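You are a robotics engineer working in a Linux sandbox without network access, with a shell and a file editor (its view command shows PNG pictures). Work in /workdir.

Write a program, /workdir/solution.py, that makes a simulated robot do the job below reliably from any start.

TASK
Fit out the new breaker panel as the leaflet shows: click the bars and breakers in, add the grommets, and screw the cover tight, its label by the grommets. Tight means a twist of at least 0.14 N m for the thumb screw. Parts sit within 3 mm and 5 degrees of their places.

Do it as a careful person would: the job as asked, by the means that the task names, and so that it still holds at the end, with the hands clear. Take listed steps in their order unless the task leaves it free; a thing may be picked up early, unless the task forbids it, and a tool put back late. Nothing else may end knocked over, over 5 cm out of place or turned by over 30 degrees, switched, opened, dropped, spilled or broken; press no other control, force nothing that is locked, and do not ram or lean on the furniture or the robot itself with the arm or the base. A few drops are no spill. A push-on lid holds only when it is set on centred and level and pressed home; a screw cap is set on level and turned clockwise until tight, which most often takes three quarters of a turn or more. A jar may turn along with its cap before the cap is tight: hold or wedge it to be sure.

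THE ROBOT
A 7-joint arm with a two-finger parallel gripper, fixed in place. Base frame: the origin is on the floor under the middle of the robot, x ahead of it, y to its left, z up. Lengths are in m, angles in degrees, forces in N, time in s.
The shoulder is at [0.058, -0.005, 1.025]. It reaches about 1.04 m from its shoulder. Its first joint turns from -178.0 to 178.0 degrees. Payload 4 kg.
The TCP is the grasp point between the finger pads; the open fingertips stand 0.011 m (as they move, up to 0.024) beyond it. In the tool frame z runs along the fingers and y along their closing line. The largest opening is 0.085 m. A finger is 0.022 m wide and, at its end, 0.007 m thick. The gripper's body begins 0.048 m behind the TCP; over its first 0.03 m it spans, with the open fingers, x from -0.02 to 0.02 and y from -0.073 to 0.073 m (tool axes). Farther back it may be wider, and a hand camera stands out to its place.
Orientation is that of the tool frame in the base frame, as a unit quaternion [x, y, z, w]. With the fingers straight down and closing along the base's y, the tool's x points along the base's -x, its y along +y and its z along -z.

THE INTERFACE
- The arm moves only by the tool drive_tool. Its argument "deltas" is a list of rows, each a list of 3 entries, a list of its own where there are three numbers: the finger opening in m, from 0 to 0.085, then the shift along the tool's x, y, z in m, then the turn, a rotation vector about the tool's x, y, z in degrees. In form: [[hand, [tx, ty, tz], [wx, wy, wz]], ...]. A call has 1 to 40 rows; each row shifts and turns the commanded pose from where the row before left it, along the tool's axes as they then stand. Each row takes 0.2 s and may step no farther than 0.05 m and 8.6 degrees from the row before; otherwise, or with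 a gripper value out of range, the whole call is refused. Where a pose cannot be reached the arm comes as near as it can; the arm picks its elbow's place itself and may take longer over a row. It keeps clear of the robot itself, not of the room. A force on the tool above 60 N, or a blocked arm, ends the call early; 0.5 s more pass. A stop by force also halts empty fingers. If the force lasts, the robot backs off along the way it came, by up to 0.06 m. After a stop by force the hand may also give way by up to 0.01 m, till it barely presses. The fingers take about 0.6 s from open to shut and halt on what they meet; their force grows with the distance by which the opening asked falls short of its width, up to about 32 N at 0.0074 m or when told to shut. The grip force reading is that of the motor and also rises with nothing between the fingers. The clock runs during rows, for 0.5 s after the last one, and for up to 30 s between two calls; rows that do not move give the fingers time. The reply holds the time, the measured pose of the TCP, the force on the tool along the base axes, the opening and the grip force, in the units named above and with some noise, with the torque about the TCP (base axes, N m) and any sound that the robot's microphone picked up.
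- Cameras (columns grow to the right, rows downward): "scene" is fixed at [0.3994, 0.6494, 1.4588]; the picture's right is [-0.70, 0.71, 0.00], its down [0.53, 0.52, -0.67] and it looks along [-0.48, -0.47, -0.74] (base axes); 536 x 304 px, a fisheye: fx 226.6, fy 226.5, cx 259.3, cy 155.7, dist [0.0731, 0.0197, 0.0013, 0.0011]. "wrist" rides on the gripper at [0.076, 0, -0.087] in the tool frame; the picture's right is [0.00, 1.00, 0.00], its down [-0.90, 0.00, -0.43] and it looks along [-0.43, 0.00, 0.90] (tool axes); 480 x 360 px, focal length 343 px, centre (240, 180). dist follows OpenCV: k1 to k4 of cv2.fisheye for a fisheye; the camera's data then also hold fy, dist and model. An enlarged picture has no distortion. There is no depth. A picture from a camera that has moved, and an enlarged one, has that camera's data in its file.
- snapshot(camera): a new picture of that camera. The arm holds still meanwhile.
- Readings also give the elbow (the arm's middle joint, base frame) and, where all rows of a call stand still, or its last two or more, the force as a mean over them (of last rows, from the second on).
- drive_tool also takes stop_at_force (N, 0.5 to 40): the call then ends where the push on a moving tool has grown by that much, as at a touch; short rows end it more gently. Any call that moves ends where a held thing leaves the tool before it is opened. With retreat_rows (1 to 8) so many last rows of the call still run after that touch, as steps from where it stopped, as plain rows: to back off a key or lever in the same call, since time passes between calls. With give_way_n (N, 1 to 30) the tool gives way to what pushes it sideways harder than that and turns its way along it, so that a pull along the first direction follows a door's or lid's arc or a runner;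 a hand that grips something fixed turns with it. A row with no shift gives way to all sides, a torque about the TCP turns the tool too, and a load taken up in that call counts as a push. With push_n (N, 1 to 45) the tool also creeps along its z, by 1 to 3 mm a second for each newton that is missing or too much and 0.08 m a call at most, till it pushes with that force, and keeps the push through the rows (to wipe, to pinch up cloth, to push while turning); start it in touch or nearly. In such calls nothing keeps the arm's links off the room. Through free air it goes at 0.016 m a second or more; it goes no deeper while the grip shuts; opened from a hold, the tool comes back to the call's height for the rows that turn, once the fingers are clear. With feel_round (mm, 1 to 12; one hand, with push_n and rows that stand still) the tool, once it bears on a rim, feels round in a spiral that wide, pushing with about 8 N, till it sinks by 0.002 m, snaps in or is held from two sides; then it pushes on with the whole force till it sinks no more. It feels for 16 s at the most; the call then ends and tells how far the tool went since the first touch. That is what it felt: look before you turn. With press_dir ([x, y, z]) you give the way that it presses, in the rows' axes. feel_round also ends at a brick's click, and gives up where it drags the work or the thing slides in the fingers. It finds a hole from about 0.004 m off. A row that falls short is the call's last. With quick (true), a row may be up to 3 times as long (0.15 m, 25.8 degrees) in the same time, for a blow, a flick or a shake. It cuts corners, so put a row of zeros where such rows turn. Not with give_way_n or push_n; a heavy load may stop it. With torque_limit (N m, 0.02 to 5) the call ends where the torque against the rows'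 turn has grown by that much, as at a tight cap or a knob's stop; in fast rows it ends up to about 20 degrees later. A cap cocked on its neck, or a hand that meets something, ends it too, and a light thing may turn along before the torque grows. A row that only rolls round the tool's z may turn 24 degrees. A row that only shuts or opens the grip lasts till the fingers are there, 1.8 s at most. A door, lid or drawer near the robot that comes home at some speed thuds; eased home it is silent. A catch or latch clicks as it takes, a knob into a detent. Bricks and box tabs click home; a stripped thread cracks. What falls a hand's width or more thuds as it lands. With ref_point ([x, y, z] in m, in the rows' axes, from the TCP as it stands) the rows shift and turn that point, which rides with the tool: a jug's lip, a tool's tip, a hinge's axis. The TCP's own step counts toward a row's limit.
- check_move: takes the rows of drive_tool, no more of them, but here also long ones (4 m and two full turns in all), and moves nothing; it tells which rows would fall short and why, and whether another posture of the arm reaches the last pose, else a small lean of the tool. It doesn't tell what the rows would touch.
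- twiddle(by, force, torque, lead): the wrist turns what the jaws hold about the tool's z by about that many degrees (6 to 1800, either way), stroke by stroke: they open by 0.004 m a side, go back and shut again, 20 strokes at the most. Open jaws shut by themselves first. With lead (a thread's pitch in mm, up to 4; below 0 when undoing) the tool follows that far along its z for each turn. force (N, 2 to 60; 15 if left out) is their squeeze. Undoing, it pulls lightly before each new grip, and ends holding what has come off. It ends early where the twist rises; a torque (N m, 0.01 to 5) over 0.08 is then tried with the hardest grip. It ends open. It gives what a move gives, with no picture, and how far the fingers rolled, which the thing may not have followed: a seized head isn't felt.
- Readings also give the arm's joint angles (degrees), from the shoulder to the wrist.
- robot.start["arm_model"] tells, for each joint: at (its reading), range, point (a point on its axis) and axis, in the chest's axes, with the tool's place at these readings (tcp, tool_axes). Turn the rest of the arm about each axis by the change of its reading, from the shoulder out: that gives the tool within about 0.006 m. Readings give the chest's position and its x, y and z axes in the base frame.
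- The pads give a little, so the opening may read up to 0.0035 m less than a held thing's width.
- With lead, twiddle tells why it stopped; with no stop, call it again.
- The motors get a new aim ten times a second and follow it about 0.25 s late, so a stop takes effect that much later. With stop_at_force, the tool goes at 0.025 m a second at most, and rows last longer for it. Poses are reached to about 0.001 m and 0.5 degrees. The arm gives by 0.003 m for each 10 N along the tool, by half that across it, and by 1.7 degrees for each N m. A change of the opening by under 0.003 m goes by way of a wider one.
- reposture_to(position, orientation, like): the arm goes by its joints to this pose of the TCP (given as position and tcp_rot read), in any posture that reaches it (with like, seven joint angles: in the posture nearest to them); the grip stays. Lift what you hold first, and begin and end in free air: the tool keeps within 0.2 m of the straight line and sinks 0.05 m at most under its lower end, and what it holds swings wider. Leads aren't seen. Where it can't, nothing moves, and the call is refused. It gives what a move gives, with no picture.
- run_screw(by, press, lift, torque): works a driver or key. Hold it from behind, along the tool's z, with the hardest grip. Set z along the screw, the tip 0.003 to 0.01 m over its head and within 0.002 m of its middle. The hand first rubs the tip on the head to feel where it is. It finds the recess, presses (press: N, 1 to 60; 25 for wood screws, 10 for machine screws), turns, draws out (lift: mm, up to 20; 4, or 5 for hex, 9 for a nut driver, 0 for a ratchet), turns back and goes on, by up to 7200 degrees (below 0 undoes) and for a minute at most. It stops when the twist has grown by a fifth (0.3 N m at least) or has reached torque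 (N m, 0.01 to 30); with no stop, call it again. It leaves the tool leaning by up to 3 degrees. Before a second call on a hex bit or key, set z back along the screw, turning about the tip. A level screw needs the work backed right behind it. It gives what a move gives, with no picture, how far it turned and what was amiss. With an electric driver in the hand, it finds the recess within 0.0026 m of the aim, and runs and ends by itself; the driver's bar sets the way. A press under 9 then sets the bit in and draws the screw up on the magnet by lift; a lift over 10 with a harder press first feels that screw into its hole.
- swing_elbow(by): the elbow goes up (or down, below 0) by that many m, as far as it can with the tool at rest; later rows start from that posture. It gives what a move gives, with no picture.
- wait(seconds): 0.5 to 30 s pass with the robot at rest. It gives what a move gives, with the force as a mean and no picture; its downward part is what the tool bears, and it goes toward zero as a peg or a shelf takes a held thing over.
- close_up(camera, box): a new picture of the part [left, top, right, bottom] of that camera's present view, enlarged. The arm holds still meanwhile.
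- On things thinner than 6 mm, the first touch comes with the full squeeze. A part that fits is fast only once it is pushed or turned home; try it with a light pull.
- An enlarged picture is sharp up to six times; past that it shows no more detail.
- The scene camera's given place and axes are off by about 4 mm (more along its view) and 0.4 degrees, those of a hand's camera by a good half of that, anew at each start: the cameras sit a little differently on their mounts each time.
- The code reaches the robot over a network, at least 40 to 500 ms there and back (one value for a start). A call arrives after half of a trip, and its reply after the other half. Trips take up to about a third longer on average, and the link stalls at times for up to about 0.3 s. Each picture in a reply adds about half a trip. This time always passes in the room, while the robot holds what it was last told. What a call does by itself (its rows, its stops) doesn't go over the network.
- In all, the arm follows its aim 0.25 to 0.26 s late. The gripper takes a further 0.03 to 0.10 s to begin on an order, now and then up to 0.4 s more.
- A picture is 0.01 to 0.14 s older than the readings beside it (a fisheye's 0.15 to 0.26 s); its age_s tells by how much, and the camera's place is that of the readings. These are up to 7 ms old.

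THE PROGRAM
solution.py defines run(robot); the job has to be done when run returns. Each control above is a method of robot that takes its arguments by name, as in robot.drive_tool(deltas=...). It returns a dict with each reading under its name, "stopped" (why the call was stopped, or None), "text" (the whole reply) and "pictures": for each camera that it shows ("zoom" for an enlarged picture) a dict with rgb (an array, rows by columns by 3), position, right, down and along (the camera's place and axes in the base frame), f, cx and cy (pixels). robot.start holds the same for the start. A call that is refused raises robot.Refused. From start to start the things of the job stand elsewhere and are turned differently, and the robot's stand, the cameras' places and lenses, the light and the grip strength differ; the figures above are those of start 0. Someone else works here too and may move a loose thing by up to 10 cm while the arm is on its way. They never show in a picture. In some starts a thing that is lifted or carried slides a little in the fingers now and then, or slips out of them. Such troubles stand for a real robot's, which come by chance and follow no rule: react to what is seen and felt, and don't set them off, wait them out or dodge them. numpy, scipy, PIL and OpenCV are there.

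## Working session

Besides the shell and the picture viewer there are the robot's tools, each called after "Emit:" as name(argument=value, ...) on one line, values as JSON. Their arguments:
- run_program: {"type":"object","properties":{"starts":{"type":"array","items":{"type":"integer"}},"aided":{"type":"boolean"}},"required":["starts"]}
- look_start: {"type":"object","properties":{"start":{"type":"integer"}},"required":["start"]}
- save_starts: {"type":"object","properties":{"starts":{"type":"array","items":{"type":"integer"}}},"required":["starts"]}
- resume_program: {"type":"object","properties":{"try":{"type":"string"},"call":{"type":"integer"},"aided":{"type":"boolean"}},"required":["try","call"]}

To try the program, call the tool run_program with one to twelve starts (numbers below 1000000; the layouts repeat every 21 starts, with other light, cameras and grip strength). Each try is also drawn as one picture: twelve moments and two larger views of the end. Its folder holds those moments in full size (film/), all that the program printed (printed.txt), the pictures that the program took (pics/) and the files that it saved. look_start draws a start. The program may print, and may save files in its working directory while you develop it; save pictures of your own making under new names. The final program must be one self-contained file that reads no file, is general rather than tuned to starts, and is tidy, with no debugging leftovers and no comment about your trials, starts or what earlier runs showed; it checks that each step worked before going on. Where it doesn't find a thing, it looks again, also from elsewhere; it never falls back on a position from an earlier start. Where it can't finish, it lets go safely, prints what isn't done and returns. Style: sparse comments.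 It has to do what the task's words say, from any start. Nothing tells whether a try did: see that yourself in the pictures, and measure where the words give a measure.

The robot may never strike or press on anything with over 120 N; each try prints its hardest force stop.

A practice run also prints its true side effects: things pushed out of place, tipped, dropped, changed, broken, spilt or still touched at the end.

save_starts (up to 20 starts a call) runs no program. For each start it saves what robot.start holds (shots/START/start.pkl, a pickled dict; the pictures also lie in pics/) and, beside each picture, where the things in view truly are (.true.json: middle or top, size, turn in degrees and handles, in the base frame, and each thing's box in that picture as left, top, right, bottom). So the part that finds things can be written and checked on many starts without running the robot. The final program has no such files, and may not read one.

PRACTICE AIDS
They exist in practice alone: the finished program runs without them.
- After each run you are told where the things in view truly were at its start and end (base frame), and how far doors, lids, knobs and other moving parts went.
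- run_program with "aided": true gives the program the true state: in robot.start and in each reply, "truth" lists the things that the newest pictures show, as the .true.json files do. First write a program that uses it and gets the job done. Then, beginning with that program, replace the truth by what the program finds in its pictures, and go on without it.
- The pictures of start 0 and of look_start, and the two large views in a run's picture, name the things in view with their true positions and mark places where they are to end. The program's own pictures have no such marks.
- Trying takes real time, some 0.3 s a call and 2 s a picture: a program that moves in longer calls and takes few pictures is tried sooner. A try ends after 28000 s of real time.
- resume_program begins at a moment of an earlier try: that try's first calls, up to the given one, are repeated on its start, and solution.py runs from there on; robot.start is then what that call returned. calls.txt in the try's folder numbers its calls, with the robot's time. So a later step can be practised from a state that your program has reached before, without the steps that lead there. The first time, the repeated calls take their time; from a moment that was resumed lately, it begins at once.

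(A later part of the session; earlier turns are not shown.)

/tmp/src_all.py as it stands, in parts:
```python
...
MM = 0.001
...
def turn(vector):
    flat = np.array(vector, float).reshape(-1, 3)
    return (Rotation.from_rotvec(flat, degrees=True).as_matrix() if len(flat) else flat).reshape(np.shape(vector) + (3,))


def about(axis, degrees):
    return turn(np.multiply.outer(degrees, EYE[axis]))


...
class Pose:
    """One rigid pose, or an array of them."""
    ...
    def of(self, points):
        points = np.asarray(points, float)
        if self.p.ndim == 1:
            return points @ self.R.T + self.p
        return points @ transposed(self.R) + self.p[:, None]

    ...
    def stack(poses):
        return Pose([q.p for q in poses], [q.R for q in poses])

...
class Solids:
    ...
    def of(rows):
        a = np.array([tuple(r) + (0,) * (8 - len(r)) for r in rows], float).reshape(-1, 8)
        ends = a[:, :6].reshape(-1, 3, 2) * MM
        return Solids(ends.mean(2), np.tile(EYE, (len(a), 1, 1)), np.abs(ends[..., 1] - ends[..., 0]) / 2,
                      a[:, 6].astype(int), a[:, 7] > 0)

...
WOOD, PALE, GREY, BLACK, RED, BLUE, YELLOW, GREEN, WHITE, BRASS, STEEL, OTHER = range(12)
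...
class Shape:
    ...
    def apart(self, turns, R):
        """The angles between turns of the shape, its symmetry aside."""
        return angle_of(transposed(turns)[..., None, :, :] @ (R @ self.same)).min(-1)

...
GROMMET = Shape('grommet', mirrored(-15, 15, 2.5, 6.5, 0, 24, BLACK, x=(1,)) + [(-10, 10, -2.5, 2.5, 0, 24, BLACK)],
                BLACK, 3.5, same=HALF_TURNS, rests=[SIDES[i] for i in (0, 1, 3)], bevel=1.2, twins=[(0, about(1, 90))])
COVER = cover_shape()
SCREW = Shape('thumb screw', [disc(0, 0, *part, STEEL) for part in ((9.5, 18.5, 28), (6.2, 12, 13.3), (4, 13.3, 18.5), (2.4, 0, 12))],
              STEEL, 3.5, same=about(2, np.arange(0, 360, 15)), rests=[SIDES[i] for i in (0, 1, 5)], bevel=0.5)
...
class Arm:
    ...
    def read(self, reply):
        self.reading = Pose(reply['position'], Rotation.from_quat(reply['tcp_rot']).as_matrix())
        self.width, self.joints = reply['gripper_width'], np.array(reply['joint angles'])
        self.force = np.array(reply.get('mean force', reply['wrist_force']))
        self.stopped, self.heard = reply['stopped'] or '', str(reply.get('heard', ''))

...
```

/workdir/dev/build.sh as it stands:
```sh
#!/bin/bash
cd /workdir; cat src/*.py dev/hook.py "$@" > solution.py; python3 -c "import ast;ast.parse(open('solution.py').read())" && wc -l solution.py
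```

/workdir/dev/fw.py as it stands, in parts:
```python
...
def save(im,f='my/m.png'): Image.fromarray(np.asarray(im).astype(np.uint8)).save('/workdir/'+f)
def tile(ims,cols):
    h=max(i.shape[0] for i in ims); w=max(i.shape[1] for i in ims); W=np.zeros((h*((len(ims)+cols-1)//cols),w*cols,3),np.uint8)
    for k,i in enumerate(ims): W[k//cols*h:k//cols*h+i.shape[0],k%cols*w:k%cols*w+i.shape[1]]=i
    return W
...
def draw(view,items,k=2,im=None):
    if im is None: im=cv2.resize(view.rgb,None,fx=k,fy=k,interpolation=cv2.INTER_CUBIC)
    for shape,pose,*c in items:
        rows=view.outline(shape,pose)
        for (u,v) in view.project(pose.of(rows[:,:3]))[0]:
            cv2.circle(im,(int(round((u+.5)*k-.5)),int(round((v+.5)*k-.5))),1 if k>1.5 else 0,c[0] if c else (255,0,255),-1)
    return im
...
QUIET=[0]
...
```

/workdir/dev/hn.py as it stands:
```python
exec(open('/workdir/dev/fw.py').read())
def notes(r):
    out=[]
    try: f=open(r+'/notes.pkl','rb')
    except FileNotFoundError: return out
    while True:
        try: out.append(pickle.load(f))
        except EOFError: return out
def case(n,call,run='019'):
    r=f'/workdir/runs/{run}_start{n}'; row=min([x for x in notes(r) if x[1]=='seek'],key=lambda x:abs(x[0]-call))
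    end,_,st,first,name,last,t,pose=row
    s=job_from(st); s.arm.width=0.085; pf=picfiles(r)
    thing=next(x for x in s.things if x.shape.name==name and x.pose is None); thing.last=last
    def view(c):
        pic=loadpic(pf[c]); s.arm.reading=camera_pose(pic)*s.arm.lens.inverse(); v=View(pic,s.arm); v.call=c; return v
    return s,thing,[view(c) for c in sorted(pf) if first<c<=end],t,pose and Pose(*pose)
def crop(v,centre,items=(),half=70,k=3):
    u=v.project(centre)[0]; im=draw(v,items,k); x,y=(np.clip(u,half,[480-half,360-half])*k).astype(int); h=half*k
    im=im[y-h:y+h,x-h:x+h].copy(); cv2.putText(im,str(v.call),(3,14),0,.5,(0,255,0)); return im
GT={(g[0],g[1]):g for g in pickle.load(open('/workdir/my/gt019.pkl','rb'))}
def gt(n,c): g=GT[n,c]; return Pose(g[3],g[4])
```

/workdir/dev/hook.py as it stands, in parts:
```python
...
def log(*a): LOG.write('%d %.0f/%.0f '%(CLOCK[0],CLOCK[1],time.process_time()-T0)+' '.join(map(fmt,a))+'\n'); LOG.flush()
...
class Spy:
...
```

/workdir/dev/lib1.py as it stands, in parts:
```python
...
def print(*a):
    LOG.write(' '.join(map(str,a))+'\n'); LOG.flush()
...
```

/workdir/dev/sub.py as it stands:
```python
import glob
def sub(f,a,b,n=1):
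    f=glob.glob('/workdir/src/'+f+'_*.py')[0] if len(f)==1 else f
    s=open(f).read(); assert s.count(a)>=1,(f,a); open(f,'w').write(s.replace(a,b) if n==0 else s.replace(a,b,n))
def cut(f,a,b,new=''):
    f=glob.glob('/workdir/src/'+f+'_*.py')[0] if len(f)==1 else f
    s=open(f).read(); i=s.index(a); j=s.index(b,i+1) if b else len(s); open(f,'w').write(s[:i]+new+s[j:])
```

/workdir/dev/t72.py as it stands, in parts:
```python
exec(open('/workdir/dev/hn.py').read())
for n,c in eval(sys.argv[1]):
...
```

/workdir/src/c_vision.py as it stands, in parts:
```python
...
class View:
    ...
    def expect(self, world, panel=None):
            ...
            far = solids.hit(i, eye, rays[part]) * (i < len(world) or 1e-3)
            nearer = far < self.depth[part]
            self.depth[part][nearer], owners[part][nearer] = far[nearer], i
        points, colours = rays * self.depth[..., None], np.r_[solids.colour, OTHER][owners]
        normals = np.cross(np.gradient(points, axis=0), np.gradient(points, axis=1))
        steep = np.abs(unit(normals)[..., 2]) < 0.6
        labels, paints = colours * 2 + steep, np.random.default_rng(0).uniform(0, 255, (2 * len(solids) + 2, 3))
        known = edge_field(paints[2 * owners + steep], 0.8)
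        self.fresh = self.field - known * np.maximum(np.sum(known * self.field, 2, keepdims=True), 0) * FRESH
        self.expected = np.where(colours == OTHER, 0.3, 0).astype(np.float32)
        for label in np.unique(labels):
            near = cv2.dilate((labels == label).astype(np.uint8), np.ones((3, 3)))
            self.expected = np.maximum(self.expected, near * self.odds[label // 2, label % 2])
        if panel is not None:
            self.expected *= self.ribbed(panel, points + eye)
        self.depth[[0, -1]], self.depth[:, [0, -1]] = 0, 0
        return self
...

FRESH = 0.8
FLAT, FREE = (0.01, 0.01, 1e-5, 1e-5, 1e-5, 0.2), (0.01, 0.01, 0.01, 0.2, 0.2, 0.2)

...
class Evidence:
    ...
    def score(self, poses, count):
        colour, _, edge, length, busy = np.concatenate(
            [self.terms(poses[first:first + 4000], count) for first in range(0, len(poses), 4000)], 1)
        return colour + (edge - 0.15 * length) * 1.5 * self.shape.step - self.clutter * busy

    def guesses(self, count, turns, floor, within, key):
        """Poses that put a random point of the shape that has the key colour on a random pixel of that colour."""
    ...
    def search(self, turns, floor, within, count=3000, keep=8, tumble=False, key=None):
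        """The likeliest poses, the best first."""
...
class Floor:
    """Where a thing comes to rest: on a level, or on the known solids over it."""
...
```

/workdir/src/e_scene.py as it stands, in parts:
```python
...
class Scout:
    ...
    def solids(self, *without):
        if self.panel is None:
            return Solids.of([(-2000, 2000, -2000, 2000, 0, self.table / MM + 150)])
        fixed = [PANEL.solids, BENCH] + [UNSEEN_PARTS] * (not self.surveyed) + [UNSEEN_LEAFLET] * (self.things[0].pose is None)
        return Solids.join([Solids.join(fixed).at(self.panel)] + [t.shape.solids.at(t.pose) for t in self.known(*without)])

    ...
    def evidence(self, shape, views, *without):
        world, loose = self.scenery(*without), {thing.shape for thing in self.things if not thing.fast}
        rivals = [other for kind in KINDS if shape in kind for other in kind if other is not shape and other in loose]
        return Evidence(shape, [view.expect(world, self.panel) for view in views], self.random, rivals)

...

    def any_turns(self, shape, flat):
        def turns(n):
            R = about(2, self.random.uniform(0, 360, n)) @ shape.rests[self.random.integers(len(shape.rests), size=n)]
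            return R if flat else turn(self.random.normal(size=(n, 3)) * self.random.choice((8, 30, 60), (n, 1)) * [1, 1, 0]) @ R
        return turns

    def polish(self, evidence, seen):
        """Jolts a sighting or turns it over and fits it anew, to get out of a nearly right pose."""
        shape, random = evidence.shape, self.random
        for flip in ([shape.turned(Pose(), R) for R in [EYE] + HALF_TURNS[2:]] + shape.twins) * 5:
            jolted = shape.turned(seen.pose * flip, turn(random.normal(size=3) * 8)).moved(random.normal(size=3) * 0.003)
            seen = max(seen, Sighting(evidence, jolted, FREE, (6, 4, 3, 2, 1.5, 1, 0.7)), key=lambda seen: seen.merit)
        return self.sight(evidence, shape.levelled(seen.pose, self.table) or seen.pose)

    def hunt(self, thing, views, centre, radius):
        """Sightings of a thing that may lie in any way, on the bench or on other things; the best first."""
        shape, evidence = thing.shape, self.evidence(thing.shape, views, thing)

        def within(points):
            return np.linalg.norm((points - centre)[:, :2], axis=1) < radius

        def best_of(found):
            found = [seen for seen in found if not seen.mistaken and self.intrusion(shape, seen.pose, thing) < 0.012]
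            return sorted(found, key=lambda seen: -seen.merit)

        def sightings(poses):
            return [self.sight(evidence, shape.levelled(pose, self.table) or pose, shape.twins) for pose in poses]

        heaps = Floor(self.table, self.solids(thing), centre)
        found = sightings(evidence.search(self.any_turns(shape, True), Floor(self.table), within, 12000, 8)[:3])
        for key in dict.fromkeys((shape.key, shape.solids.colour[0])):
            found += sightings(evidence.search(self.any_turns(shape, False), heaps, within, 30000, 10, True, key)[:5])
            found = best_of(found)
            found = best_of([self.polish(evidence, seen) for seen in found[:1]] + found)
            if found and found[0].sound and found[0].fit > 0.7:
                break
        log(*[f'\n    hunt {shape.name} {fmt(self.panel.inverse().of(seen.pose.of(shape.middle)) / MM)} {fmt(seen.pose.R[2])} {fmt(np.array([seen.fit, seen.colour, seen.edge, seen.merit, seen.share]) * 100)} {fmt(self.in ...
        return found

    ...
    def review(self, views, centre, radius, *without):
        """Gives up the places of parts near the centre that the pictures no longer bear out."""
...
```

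```bash
cat /tmp/h0.txt /tmp/h1.txt | cut -c1-260
```

```text
105 813 yellow breaker [63. -4. 52.] 90 d 1 a 180 [0.73 0.26 0.38 m 0.37] ref [0.82 0.31 0.43 m 0.49 l 0.17] d 0 a 0 [0.84 0.33 0.46 m 0.70] ref [0.83 0.33 0.46 m 0.71 l 0.28] GOOD
106 53 neutral bar [ 0. 63. 41.] 0 d 7 a 35 [0.72 0.57 0.38 m 0.52] ref [0.65 0.19 0.36 m 0.41 l 0.97] d 3 a 12 [0.72 0.35 0.35 m 1.05] ref [0.69 0.20 0.38 m 0.95 l 0.97] GOOD
119 74 neutral bar [-11. -48.  14.] 0 d 3 a 159 [0.94 0.47 0.63 m 0.34] ref [0.73 0.37 0.44 m 0.32 l 1.08] d 7 a 8 [0.72 0.29 0.26 m 0.46] ref [0.79 0.22 0.46 m 0.71 l 0.96] BAD
122 598 blue breaker [88. 62. 81.] 74 d 9 a 12 [0.58 0.22 0.21 m 0.24] ref [0.80 0.29 0.37 m 0.50 l 1.00] d 0 a 0 [0.83 0.29 0.38 m 0.81] ref [0.82 0.30 0.39 m 0.80 l 1.00] GOOD
122 940 thumb screw [-249.  -93.    9.] 91 d 11 a 90 [0.71 0.26 0.27 m 0.27] ref [0.74 0.48 0.25 m 0.33 l 1.00] d 0 a 1 [0.75 0.32 0.24 m 0.60] ref [0.73 0.33 0.23 m 0.58 l 1.00] GOOD
first-time ok 35 of 40 time 452.92664098739624
107 96 main breaker [-76.  35.  53.] 155 d 3 a 173 [0.57 0.37 0.20 m 0.23] ref [0.82 0.36 0.28 m 0.52 l 0.11] d 3 a 5 [0.70 0.36 0.28 m 0.74] ref [0.81 0.34 0.31 m 1.05 l 0.12] GOOD
112 49 neutral bar [-34. -12.  28.] 0 d 3 a 19 [0.78 0.51 0.44 m 0.69] ref [0.75 0.54 0.43 m 0.65 l 0.63] d 3 a 14 [0.77 0.57 0.49 m 1.37] ref [0.73 0.59 0.48 m 1.25 l 0.75] GOOD
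112 102 ground bar [ -80. -200.    6.] 90 d 0 a 180 [0.80 0.89 0.51 m 0.83] ref [0.90 0.95 0.52 m 0.77 l 1.00] d 0 a 0 [0.84 0.97 0.48 m 1.53] ref [0.84 0.97 0.48 m 1.53 l 1.00] GOOD
112 178 main breaker [-88.   9.  55.] 3 none ref [0.81 0.26 0.43 m 0.55 l 0.47] none ref [0.80 0.30 0.38 m 1.06 l 0.49] BAD
119 54 neutral bar [-10. -46.  28.] 21 d 6 a 20 [0.78 0.01 0.53 m 0.52] ref [0.78 -0.09 0.49 m 0.52 l 0.75] d 4 a 30 [0.85 0.06 0.50 m 1.03] ref [0.80 -0.03 0.50 m 1.13 l 0.71] BAD
122 208 main breaker [-129.    0.   51.] 26 d 6 a 13 [0.57 0.50 0.20 m 0.27] ref [0.79 0.45 0.29 m 0.50 l 0.52] d 0 a 0 [0.81 0.48 0.33 m 1.02] ref [0.81 0.48 0.34 m 1.01 l 0.53] GOOD
122 921 thumb screw [-249.  -93.    9.] 91 d 9 a 90 [0.72 0.36 0.25 m 0.30] ref [0.74 0.38 0.22 m 0.31 l 1.00] d 0 a 1 [0.77 0.36 0.23 m 0.64] ref [0.77 0.36 0.23 m 0.63 l 1.00] GOOD
124 66 ground bar [-10. -64.  42.] 90 d 2 a 169 [0.78 0.65 0.58 m 0.65] ref [0.75 0.73 0.60 m 0.60 l 1.00] d 1 a 8 [0.77 0.74 0.58 m 1.27] ref [0.74 0.75 0.56 m 1.22 l 1.00] GOOD
124 641 yellow breaker [-130.   29.   42.] 158 d 10 a 18 [0.58 0.57 0.20 m 0.21] ref [0.76 0.41 0.30 m 0.36 l 0.00] d 1 a 1 [0.72 0.36 0.30 m 0.66] ref [0.72 0.36 0.30 m 0.67 l 0.00] GOOD
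first-time ok 31 of 40 time 578.2127301692963
```

```bash
cd /workdir/dev; export OMP_NUM_THREADS=1; python3 - <<'E'
from sub import *
cut('e','    def any_turns','    def polish','''    def any_turns(self, shape, flat):
        """A source of random turns; many are square to the box, as things in it often lie."""
        def turns(n):
            random = self.random
            yaws = self.panel.yaw + 90 * random.integers(4, size=n) + random.normal(size=n) * random.choice((6, 60, 60), n)
            R = about(2, yaws) @ shape.rests[random.integers(len(shape.rests), size=n)]
            return R if flat else turn(random.normal(size=(n, 3)) * random.choice((8, 30, 60), (n, 1)) * [1, 1, 0]) @ R
        return turns

''')
E
cat > t73.py <<'E'
exec(open('/workdir/dev/hn.py').read())
QUIET[0]=1
for n,c in eval(sys.argv[1]):
    s,thing,vs,t,pose=case(n,c); P=gt(n,c); sh=thing.shape
    for x in s.things: x.fast=x.placed and x.shape not in (GROMMET,SCREW,COVER)
    spot=np.r_[thing.last[:2],s.table+0.03]; s.review(vs[:2],spot,0.25)
    for FRESH in (0,0.5,0.8):
        ev=s.evidence(sh,vs[:2],thing); heaps=Floor(s.table,s.solids(thing),spot); out=[]
        for rep in range(3):
            ps=ev.search(s.any_turns(sh,False),heaps,lambda p:np.linalg.norm((p-spot)[:,:2],axis=1)<0.2,30000,10,True,sh.solids.colour[0] if rep else None)
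            sc=ev.score(Pose.stack(ps),260)*1e4
            d=[(np.linalg.norm(p.of(sh.middle)-P.of(sh.middle))<0.01) and min(sh.apart(p.R,(P*t).R) for t in [Pose()]+sh.twins)<22 for p in ps]
            out.append('%s best %.0f'%(d.index(True) if any(d) else '-',sc[0]))
        print(n,c,sh.name,FRESH,'true %.0f'%(ev.score(Pose.stack([P]),260)[0]*1e4),out,flush=True)
E
python3 t73.py "[(112,178),(122,208),(107,96)]" & python3 t73.py "[(124,641),(122,598),(105,813)]"; wait
```

```text
124 641 yellow breaker 0 true 22 ['- best 1', '- best 27', '- best 28']
112 178 main breaker 0 true 29 ['0 best 25', '- best 3', '- best 0']
124 641 yellow breaker 0.5 true 20 ['- best 7', '0 best 26', '0 best 26']
112 178 main breaker 0.5 true 27 ['- best 0', '0 best 23', '- best 8']
124 641 yellow breaker 0.8 true 19 ['- best 7', '0 best 26', '0 best 21']
122 598 blue breaker 0 true 29 ['0 best 32', '- best 14', '- best 19']
122 598 blue breaker 0.5 true 27 ['0 best 30', '0 best 30', '0 best 13']
122 598 blue breaker 0.8 true 26 ['0 best 24', '- best 14', '- best 9']
105 813 yellow breaker 0 true 33 ['0 best 29', '0 best 29', '0 best 28']
105 813 yellow breaker 0.5 true 30 ['0 best 33', '0 best 31', '0 best 33']
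105 813 yellow breaker 0.8 true 29 ['0 best 27', '0 best 23', '0 best 30']Traceback (most recent call last):
  File "/workdir/dev/t73.py", line 11, in <module>
    sc=ev.score(Pose.stack(ps),260)*1e4
       ~~~~~~~~^^^^^^^^^^^^^^^^^^^^
  File "/tmp/src_all.py", line 681, in score
    colour, _, edge, length, busy = np.concatenate(
                                    ~~~~~~~~~~~~~~^
        [self.terms(poses[first:first + 4000], count) for first in range(0, len(poses), 4000)], 1)
        ^^^^^^^^^^^^^^^^^^^^^^^^^^^^^^^^^^^^^^^^^^^^^^^^^^^^^^^^^^^^^^^^^^^^^^^^^^^^^^^^^^^^^^^^^^
ValueError: need at least one array to concatenate
```

```bash
cd /workdir/dev; export OMP_NUM_THREADS=1; cat > t74.py <<'E'
exec(open('/workdir/dev/hn.py').read())
QUIET[0]=1; ims=[]
for n,c in eval(sys.argv[1]):
    s,thing,vs,t,pose=case(n,c); P=gt(n,c); sh=thing.shape
    for x in s.things: x.fast=x.placed and x.shape not in (GROMMET,SCREW,COVER)
    spot=np.r_[thing.last[:2],s.table+0.03]; s.review(vs[:2],spot,0.25)
    ev=s.evidence(sh,vs[:2],thing); heaps=Floor(s.table,s.solids(thing),spot)
    ps=ev.guesses(30000,s.any_turns(sh,False),heaps,lambda p:np.linalg.norm((p-spot)[:,:2],axis=1)<0.2,BLACK)
    sc=ev.score(ps,70)*1e4; d=np.linalg.norm(ps.of([sh.middle])[:,0]-P.of(sh.middle),axis=1)/MM
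    a=np.min([sh.apart(ps.R,(P*t).R) for t in [Pose()]+sh.twins],0); rank=np.argsort(np.argsort(-sc))
    k=(d<15)&(a<25); print(n,c,'near',(d<15).sum(),k.sum(),np.sort(rank[k])[:10],np.sort(sc[k])[::-1][:6],'top',np.sort(sc)[::-1][[0,10,100,1000]])
    for v,g in zip(vs[:2],ev.gains):
        ims.append(draw(v,[(sh,P,(0,255,0))],1)); G=g[sh.colours.index(BLACK)].max(0)
        ims.append(cv2.resize(np.dstack([np.clip(G,0,1)*255,(G>0.3)*120,np.clip(-G,0,1)*255]).astype(np.uint8),None,fx=2,fy=2,interpolation=cv2.INTER_NEAREST))
save(tile(ims,4))
E
python3 t74.py "[(112,178),(122,208),(107,96)]"
```

```text
112 178 near 821 16 [   0   79  136  720  934  962 1165 1485 1486 1878] [ -3.02 -17.79 -20.01 -28.3  -29.94 -30.18] top [ -3.02 -11.1  -19.   -30.43]
122 208 near 817 29 [  5   9  21  46  71  80  84  93 120 173] [ 8.07  6.11  4.41  0.16 -1.48 -2.04] top [ 10.95   5.89  -3.1  -18.34]
107 96 near 896 7 [   0   38  153  553  603  618 1136] [  9.82  -4.28 -10.37 -17.73 -18.13 -18.32] top [  9.82   1.15  -8.48 -21.25]
```

View /workdir/my/m.png

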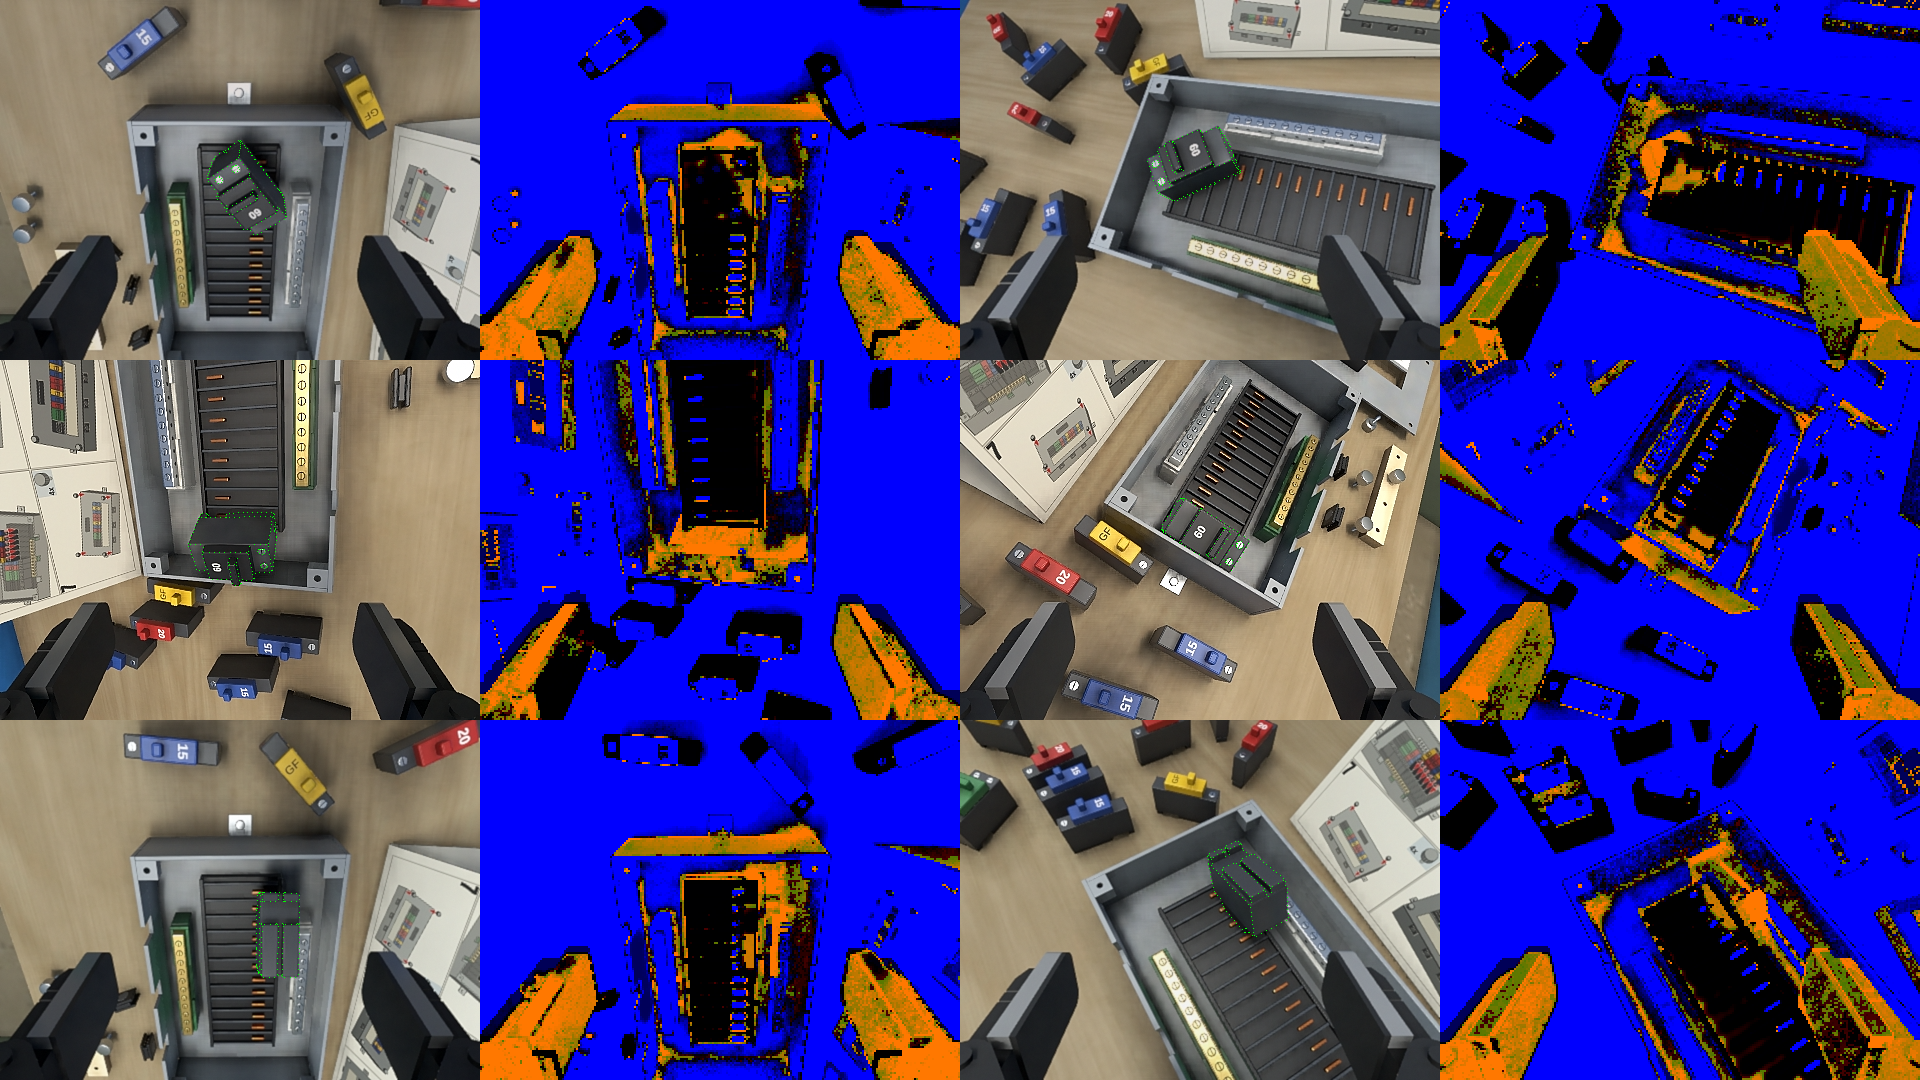

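```bash
cd /workdir/dev; export OMP_NUM_THREADS=1; python3 - <<'E'
from sub import *
sub('c',"FRESH = 0.8\n","")
sub('c',"self.fresh = self.field - known * np.maximum(np.sum(known * self.field, 2, keepdims=True), 0) * FRESH","self.fresh = self.field - 0.6 * known * np.maximum(np.sum(known * self.field, 2, keepdims=True), 0)")
sub('e',"for key in dict.fromkeys((shape.key, shape.solids.colour[0])):","for key in [shape.key] + [shape.solids.colour[0]] * 2:")
E
python3 t66.py 0 "[(112,178),(122,208),(107,96),(124,641),(116,161),(122,598)]" & python3 t66.py 1 "[(112,178),(122,208),(107,96),(124,641),(116,161),(122,598)]"; wait
cat > x8.py <<'E'
real_run=run
def run(robot):
    try: real_run(Spy(robot))
    except Exception: log(traceback.format_exc()); print(traceback.format_exc())
E
cd ..; dev/build.sh dev/x8.py; python3 dev/undef.py; cp -r src my/src_020
```

```text
107 96 main breaker [-76.  35.  53.] 155 d 0 a 0 [0.82 0.36 0.28 m 0.52] ref [0.82 0.36 0.28 m 0.52 l 0.11] GOOD
112 178 main breaker [-88.   9.  55.] 3 d 1 a 0 [0.81 0.26 0.43 m 0.54] ref [0.81 0.26 0.43 m 0.55 l 0.47] GOOD
116 161 main breaker [-259.   -6.   35.] 0 d 0 a 0 [0.80 0.85 0.46 m 0.63] ref [0.79 0.84 0.46 m 0.63 l 0.51] GOOD
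122 598 blue breaker [88. 62. 81.] 74 d 1 a 2 [0.81 0.27 0.37 m 0.49] ref [0.80 0.29 0.37 m 0.50 l 1.00] GOOD
first-time ok 3 of 3 time 43.00406575202942
122 208 main breaker [-129.    0.   51.] 26 d 5 a 6 [0.65 0.48 0.21 m 0.35] ref [0.79 0.45 0.29 m 0.50 l 0.52] GOOD
124 641 yellow breaker [-130.   29.   42.] 158 d 1 a 1 [0.76 0.42 0.31 m 0.37] ref [0.76 0.41 0.30 m 0.36 l 0.00] GOOD
first-time ok 3 of 3 time 68.56369805335999
2217 solution.py
UNUSED ['checkpoint', 'note', 'os', 'restore']
```

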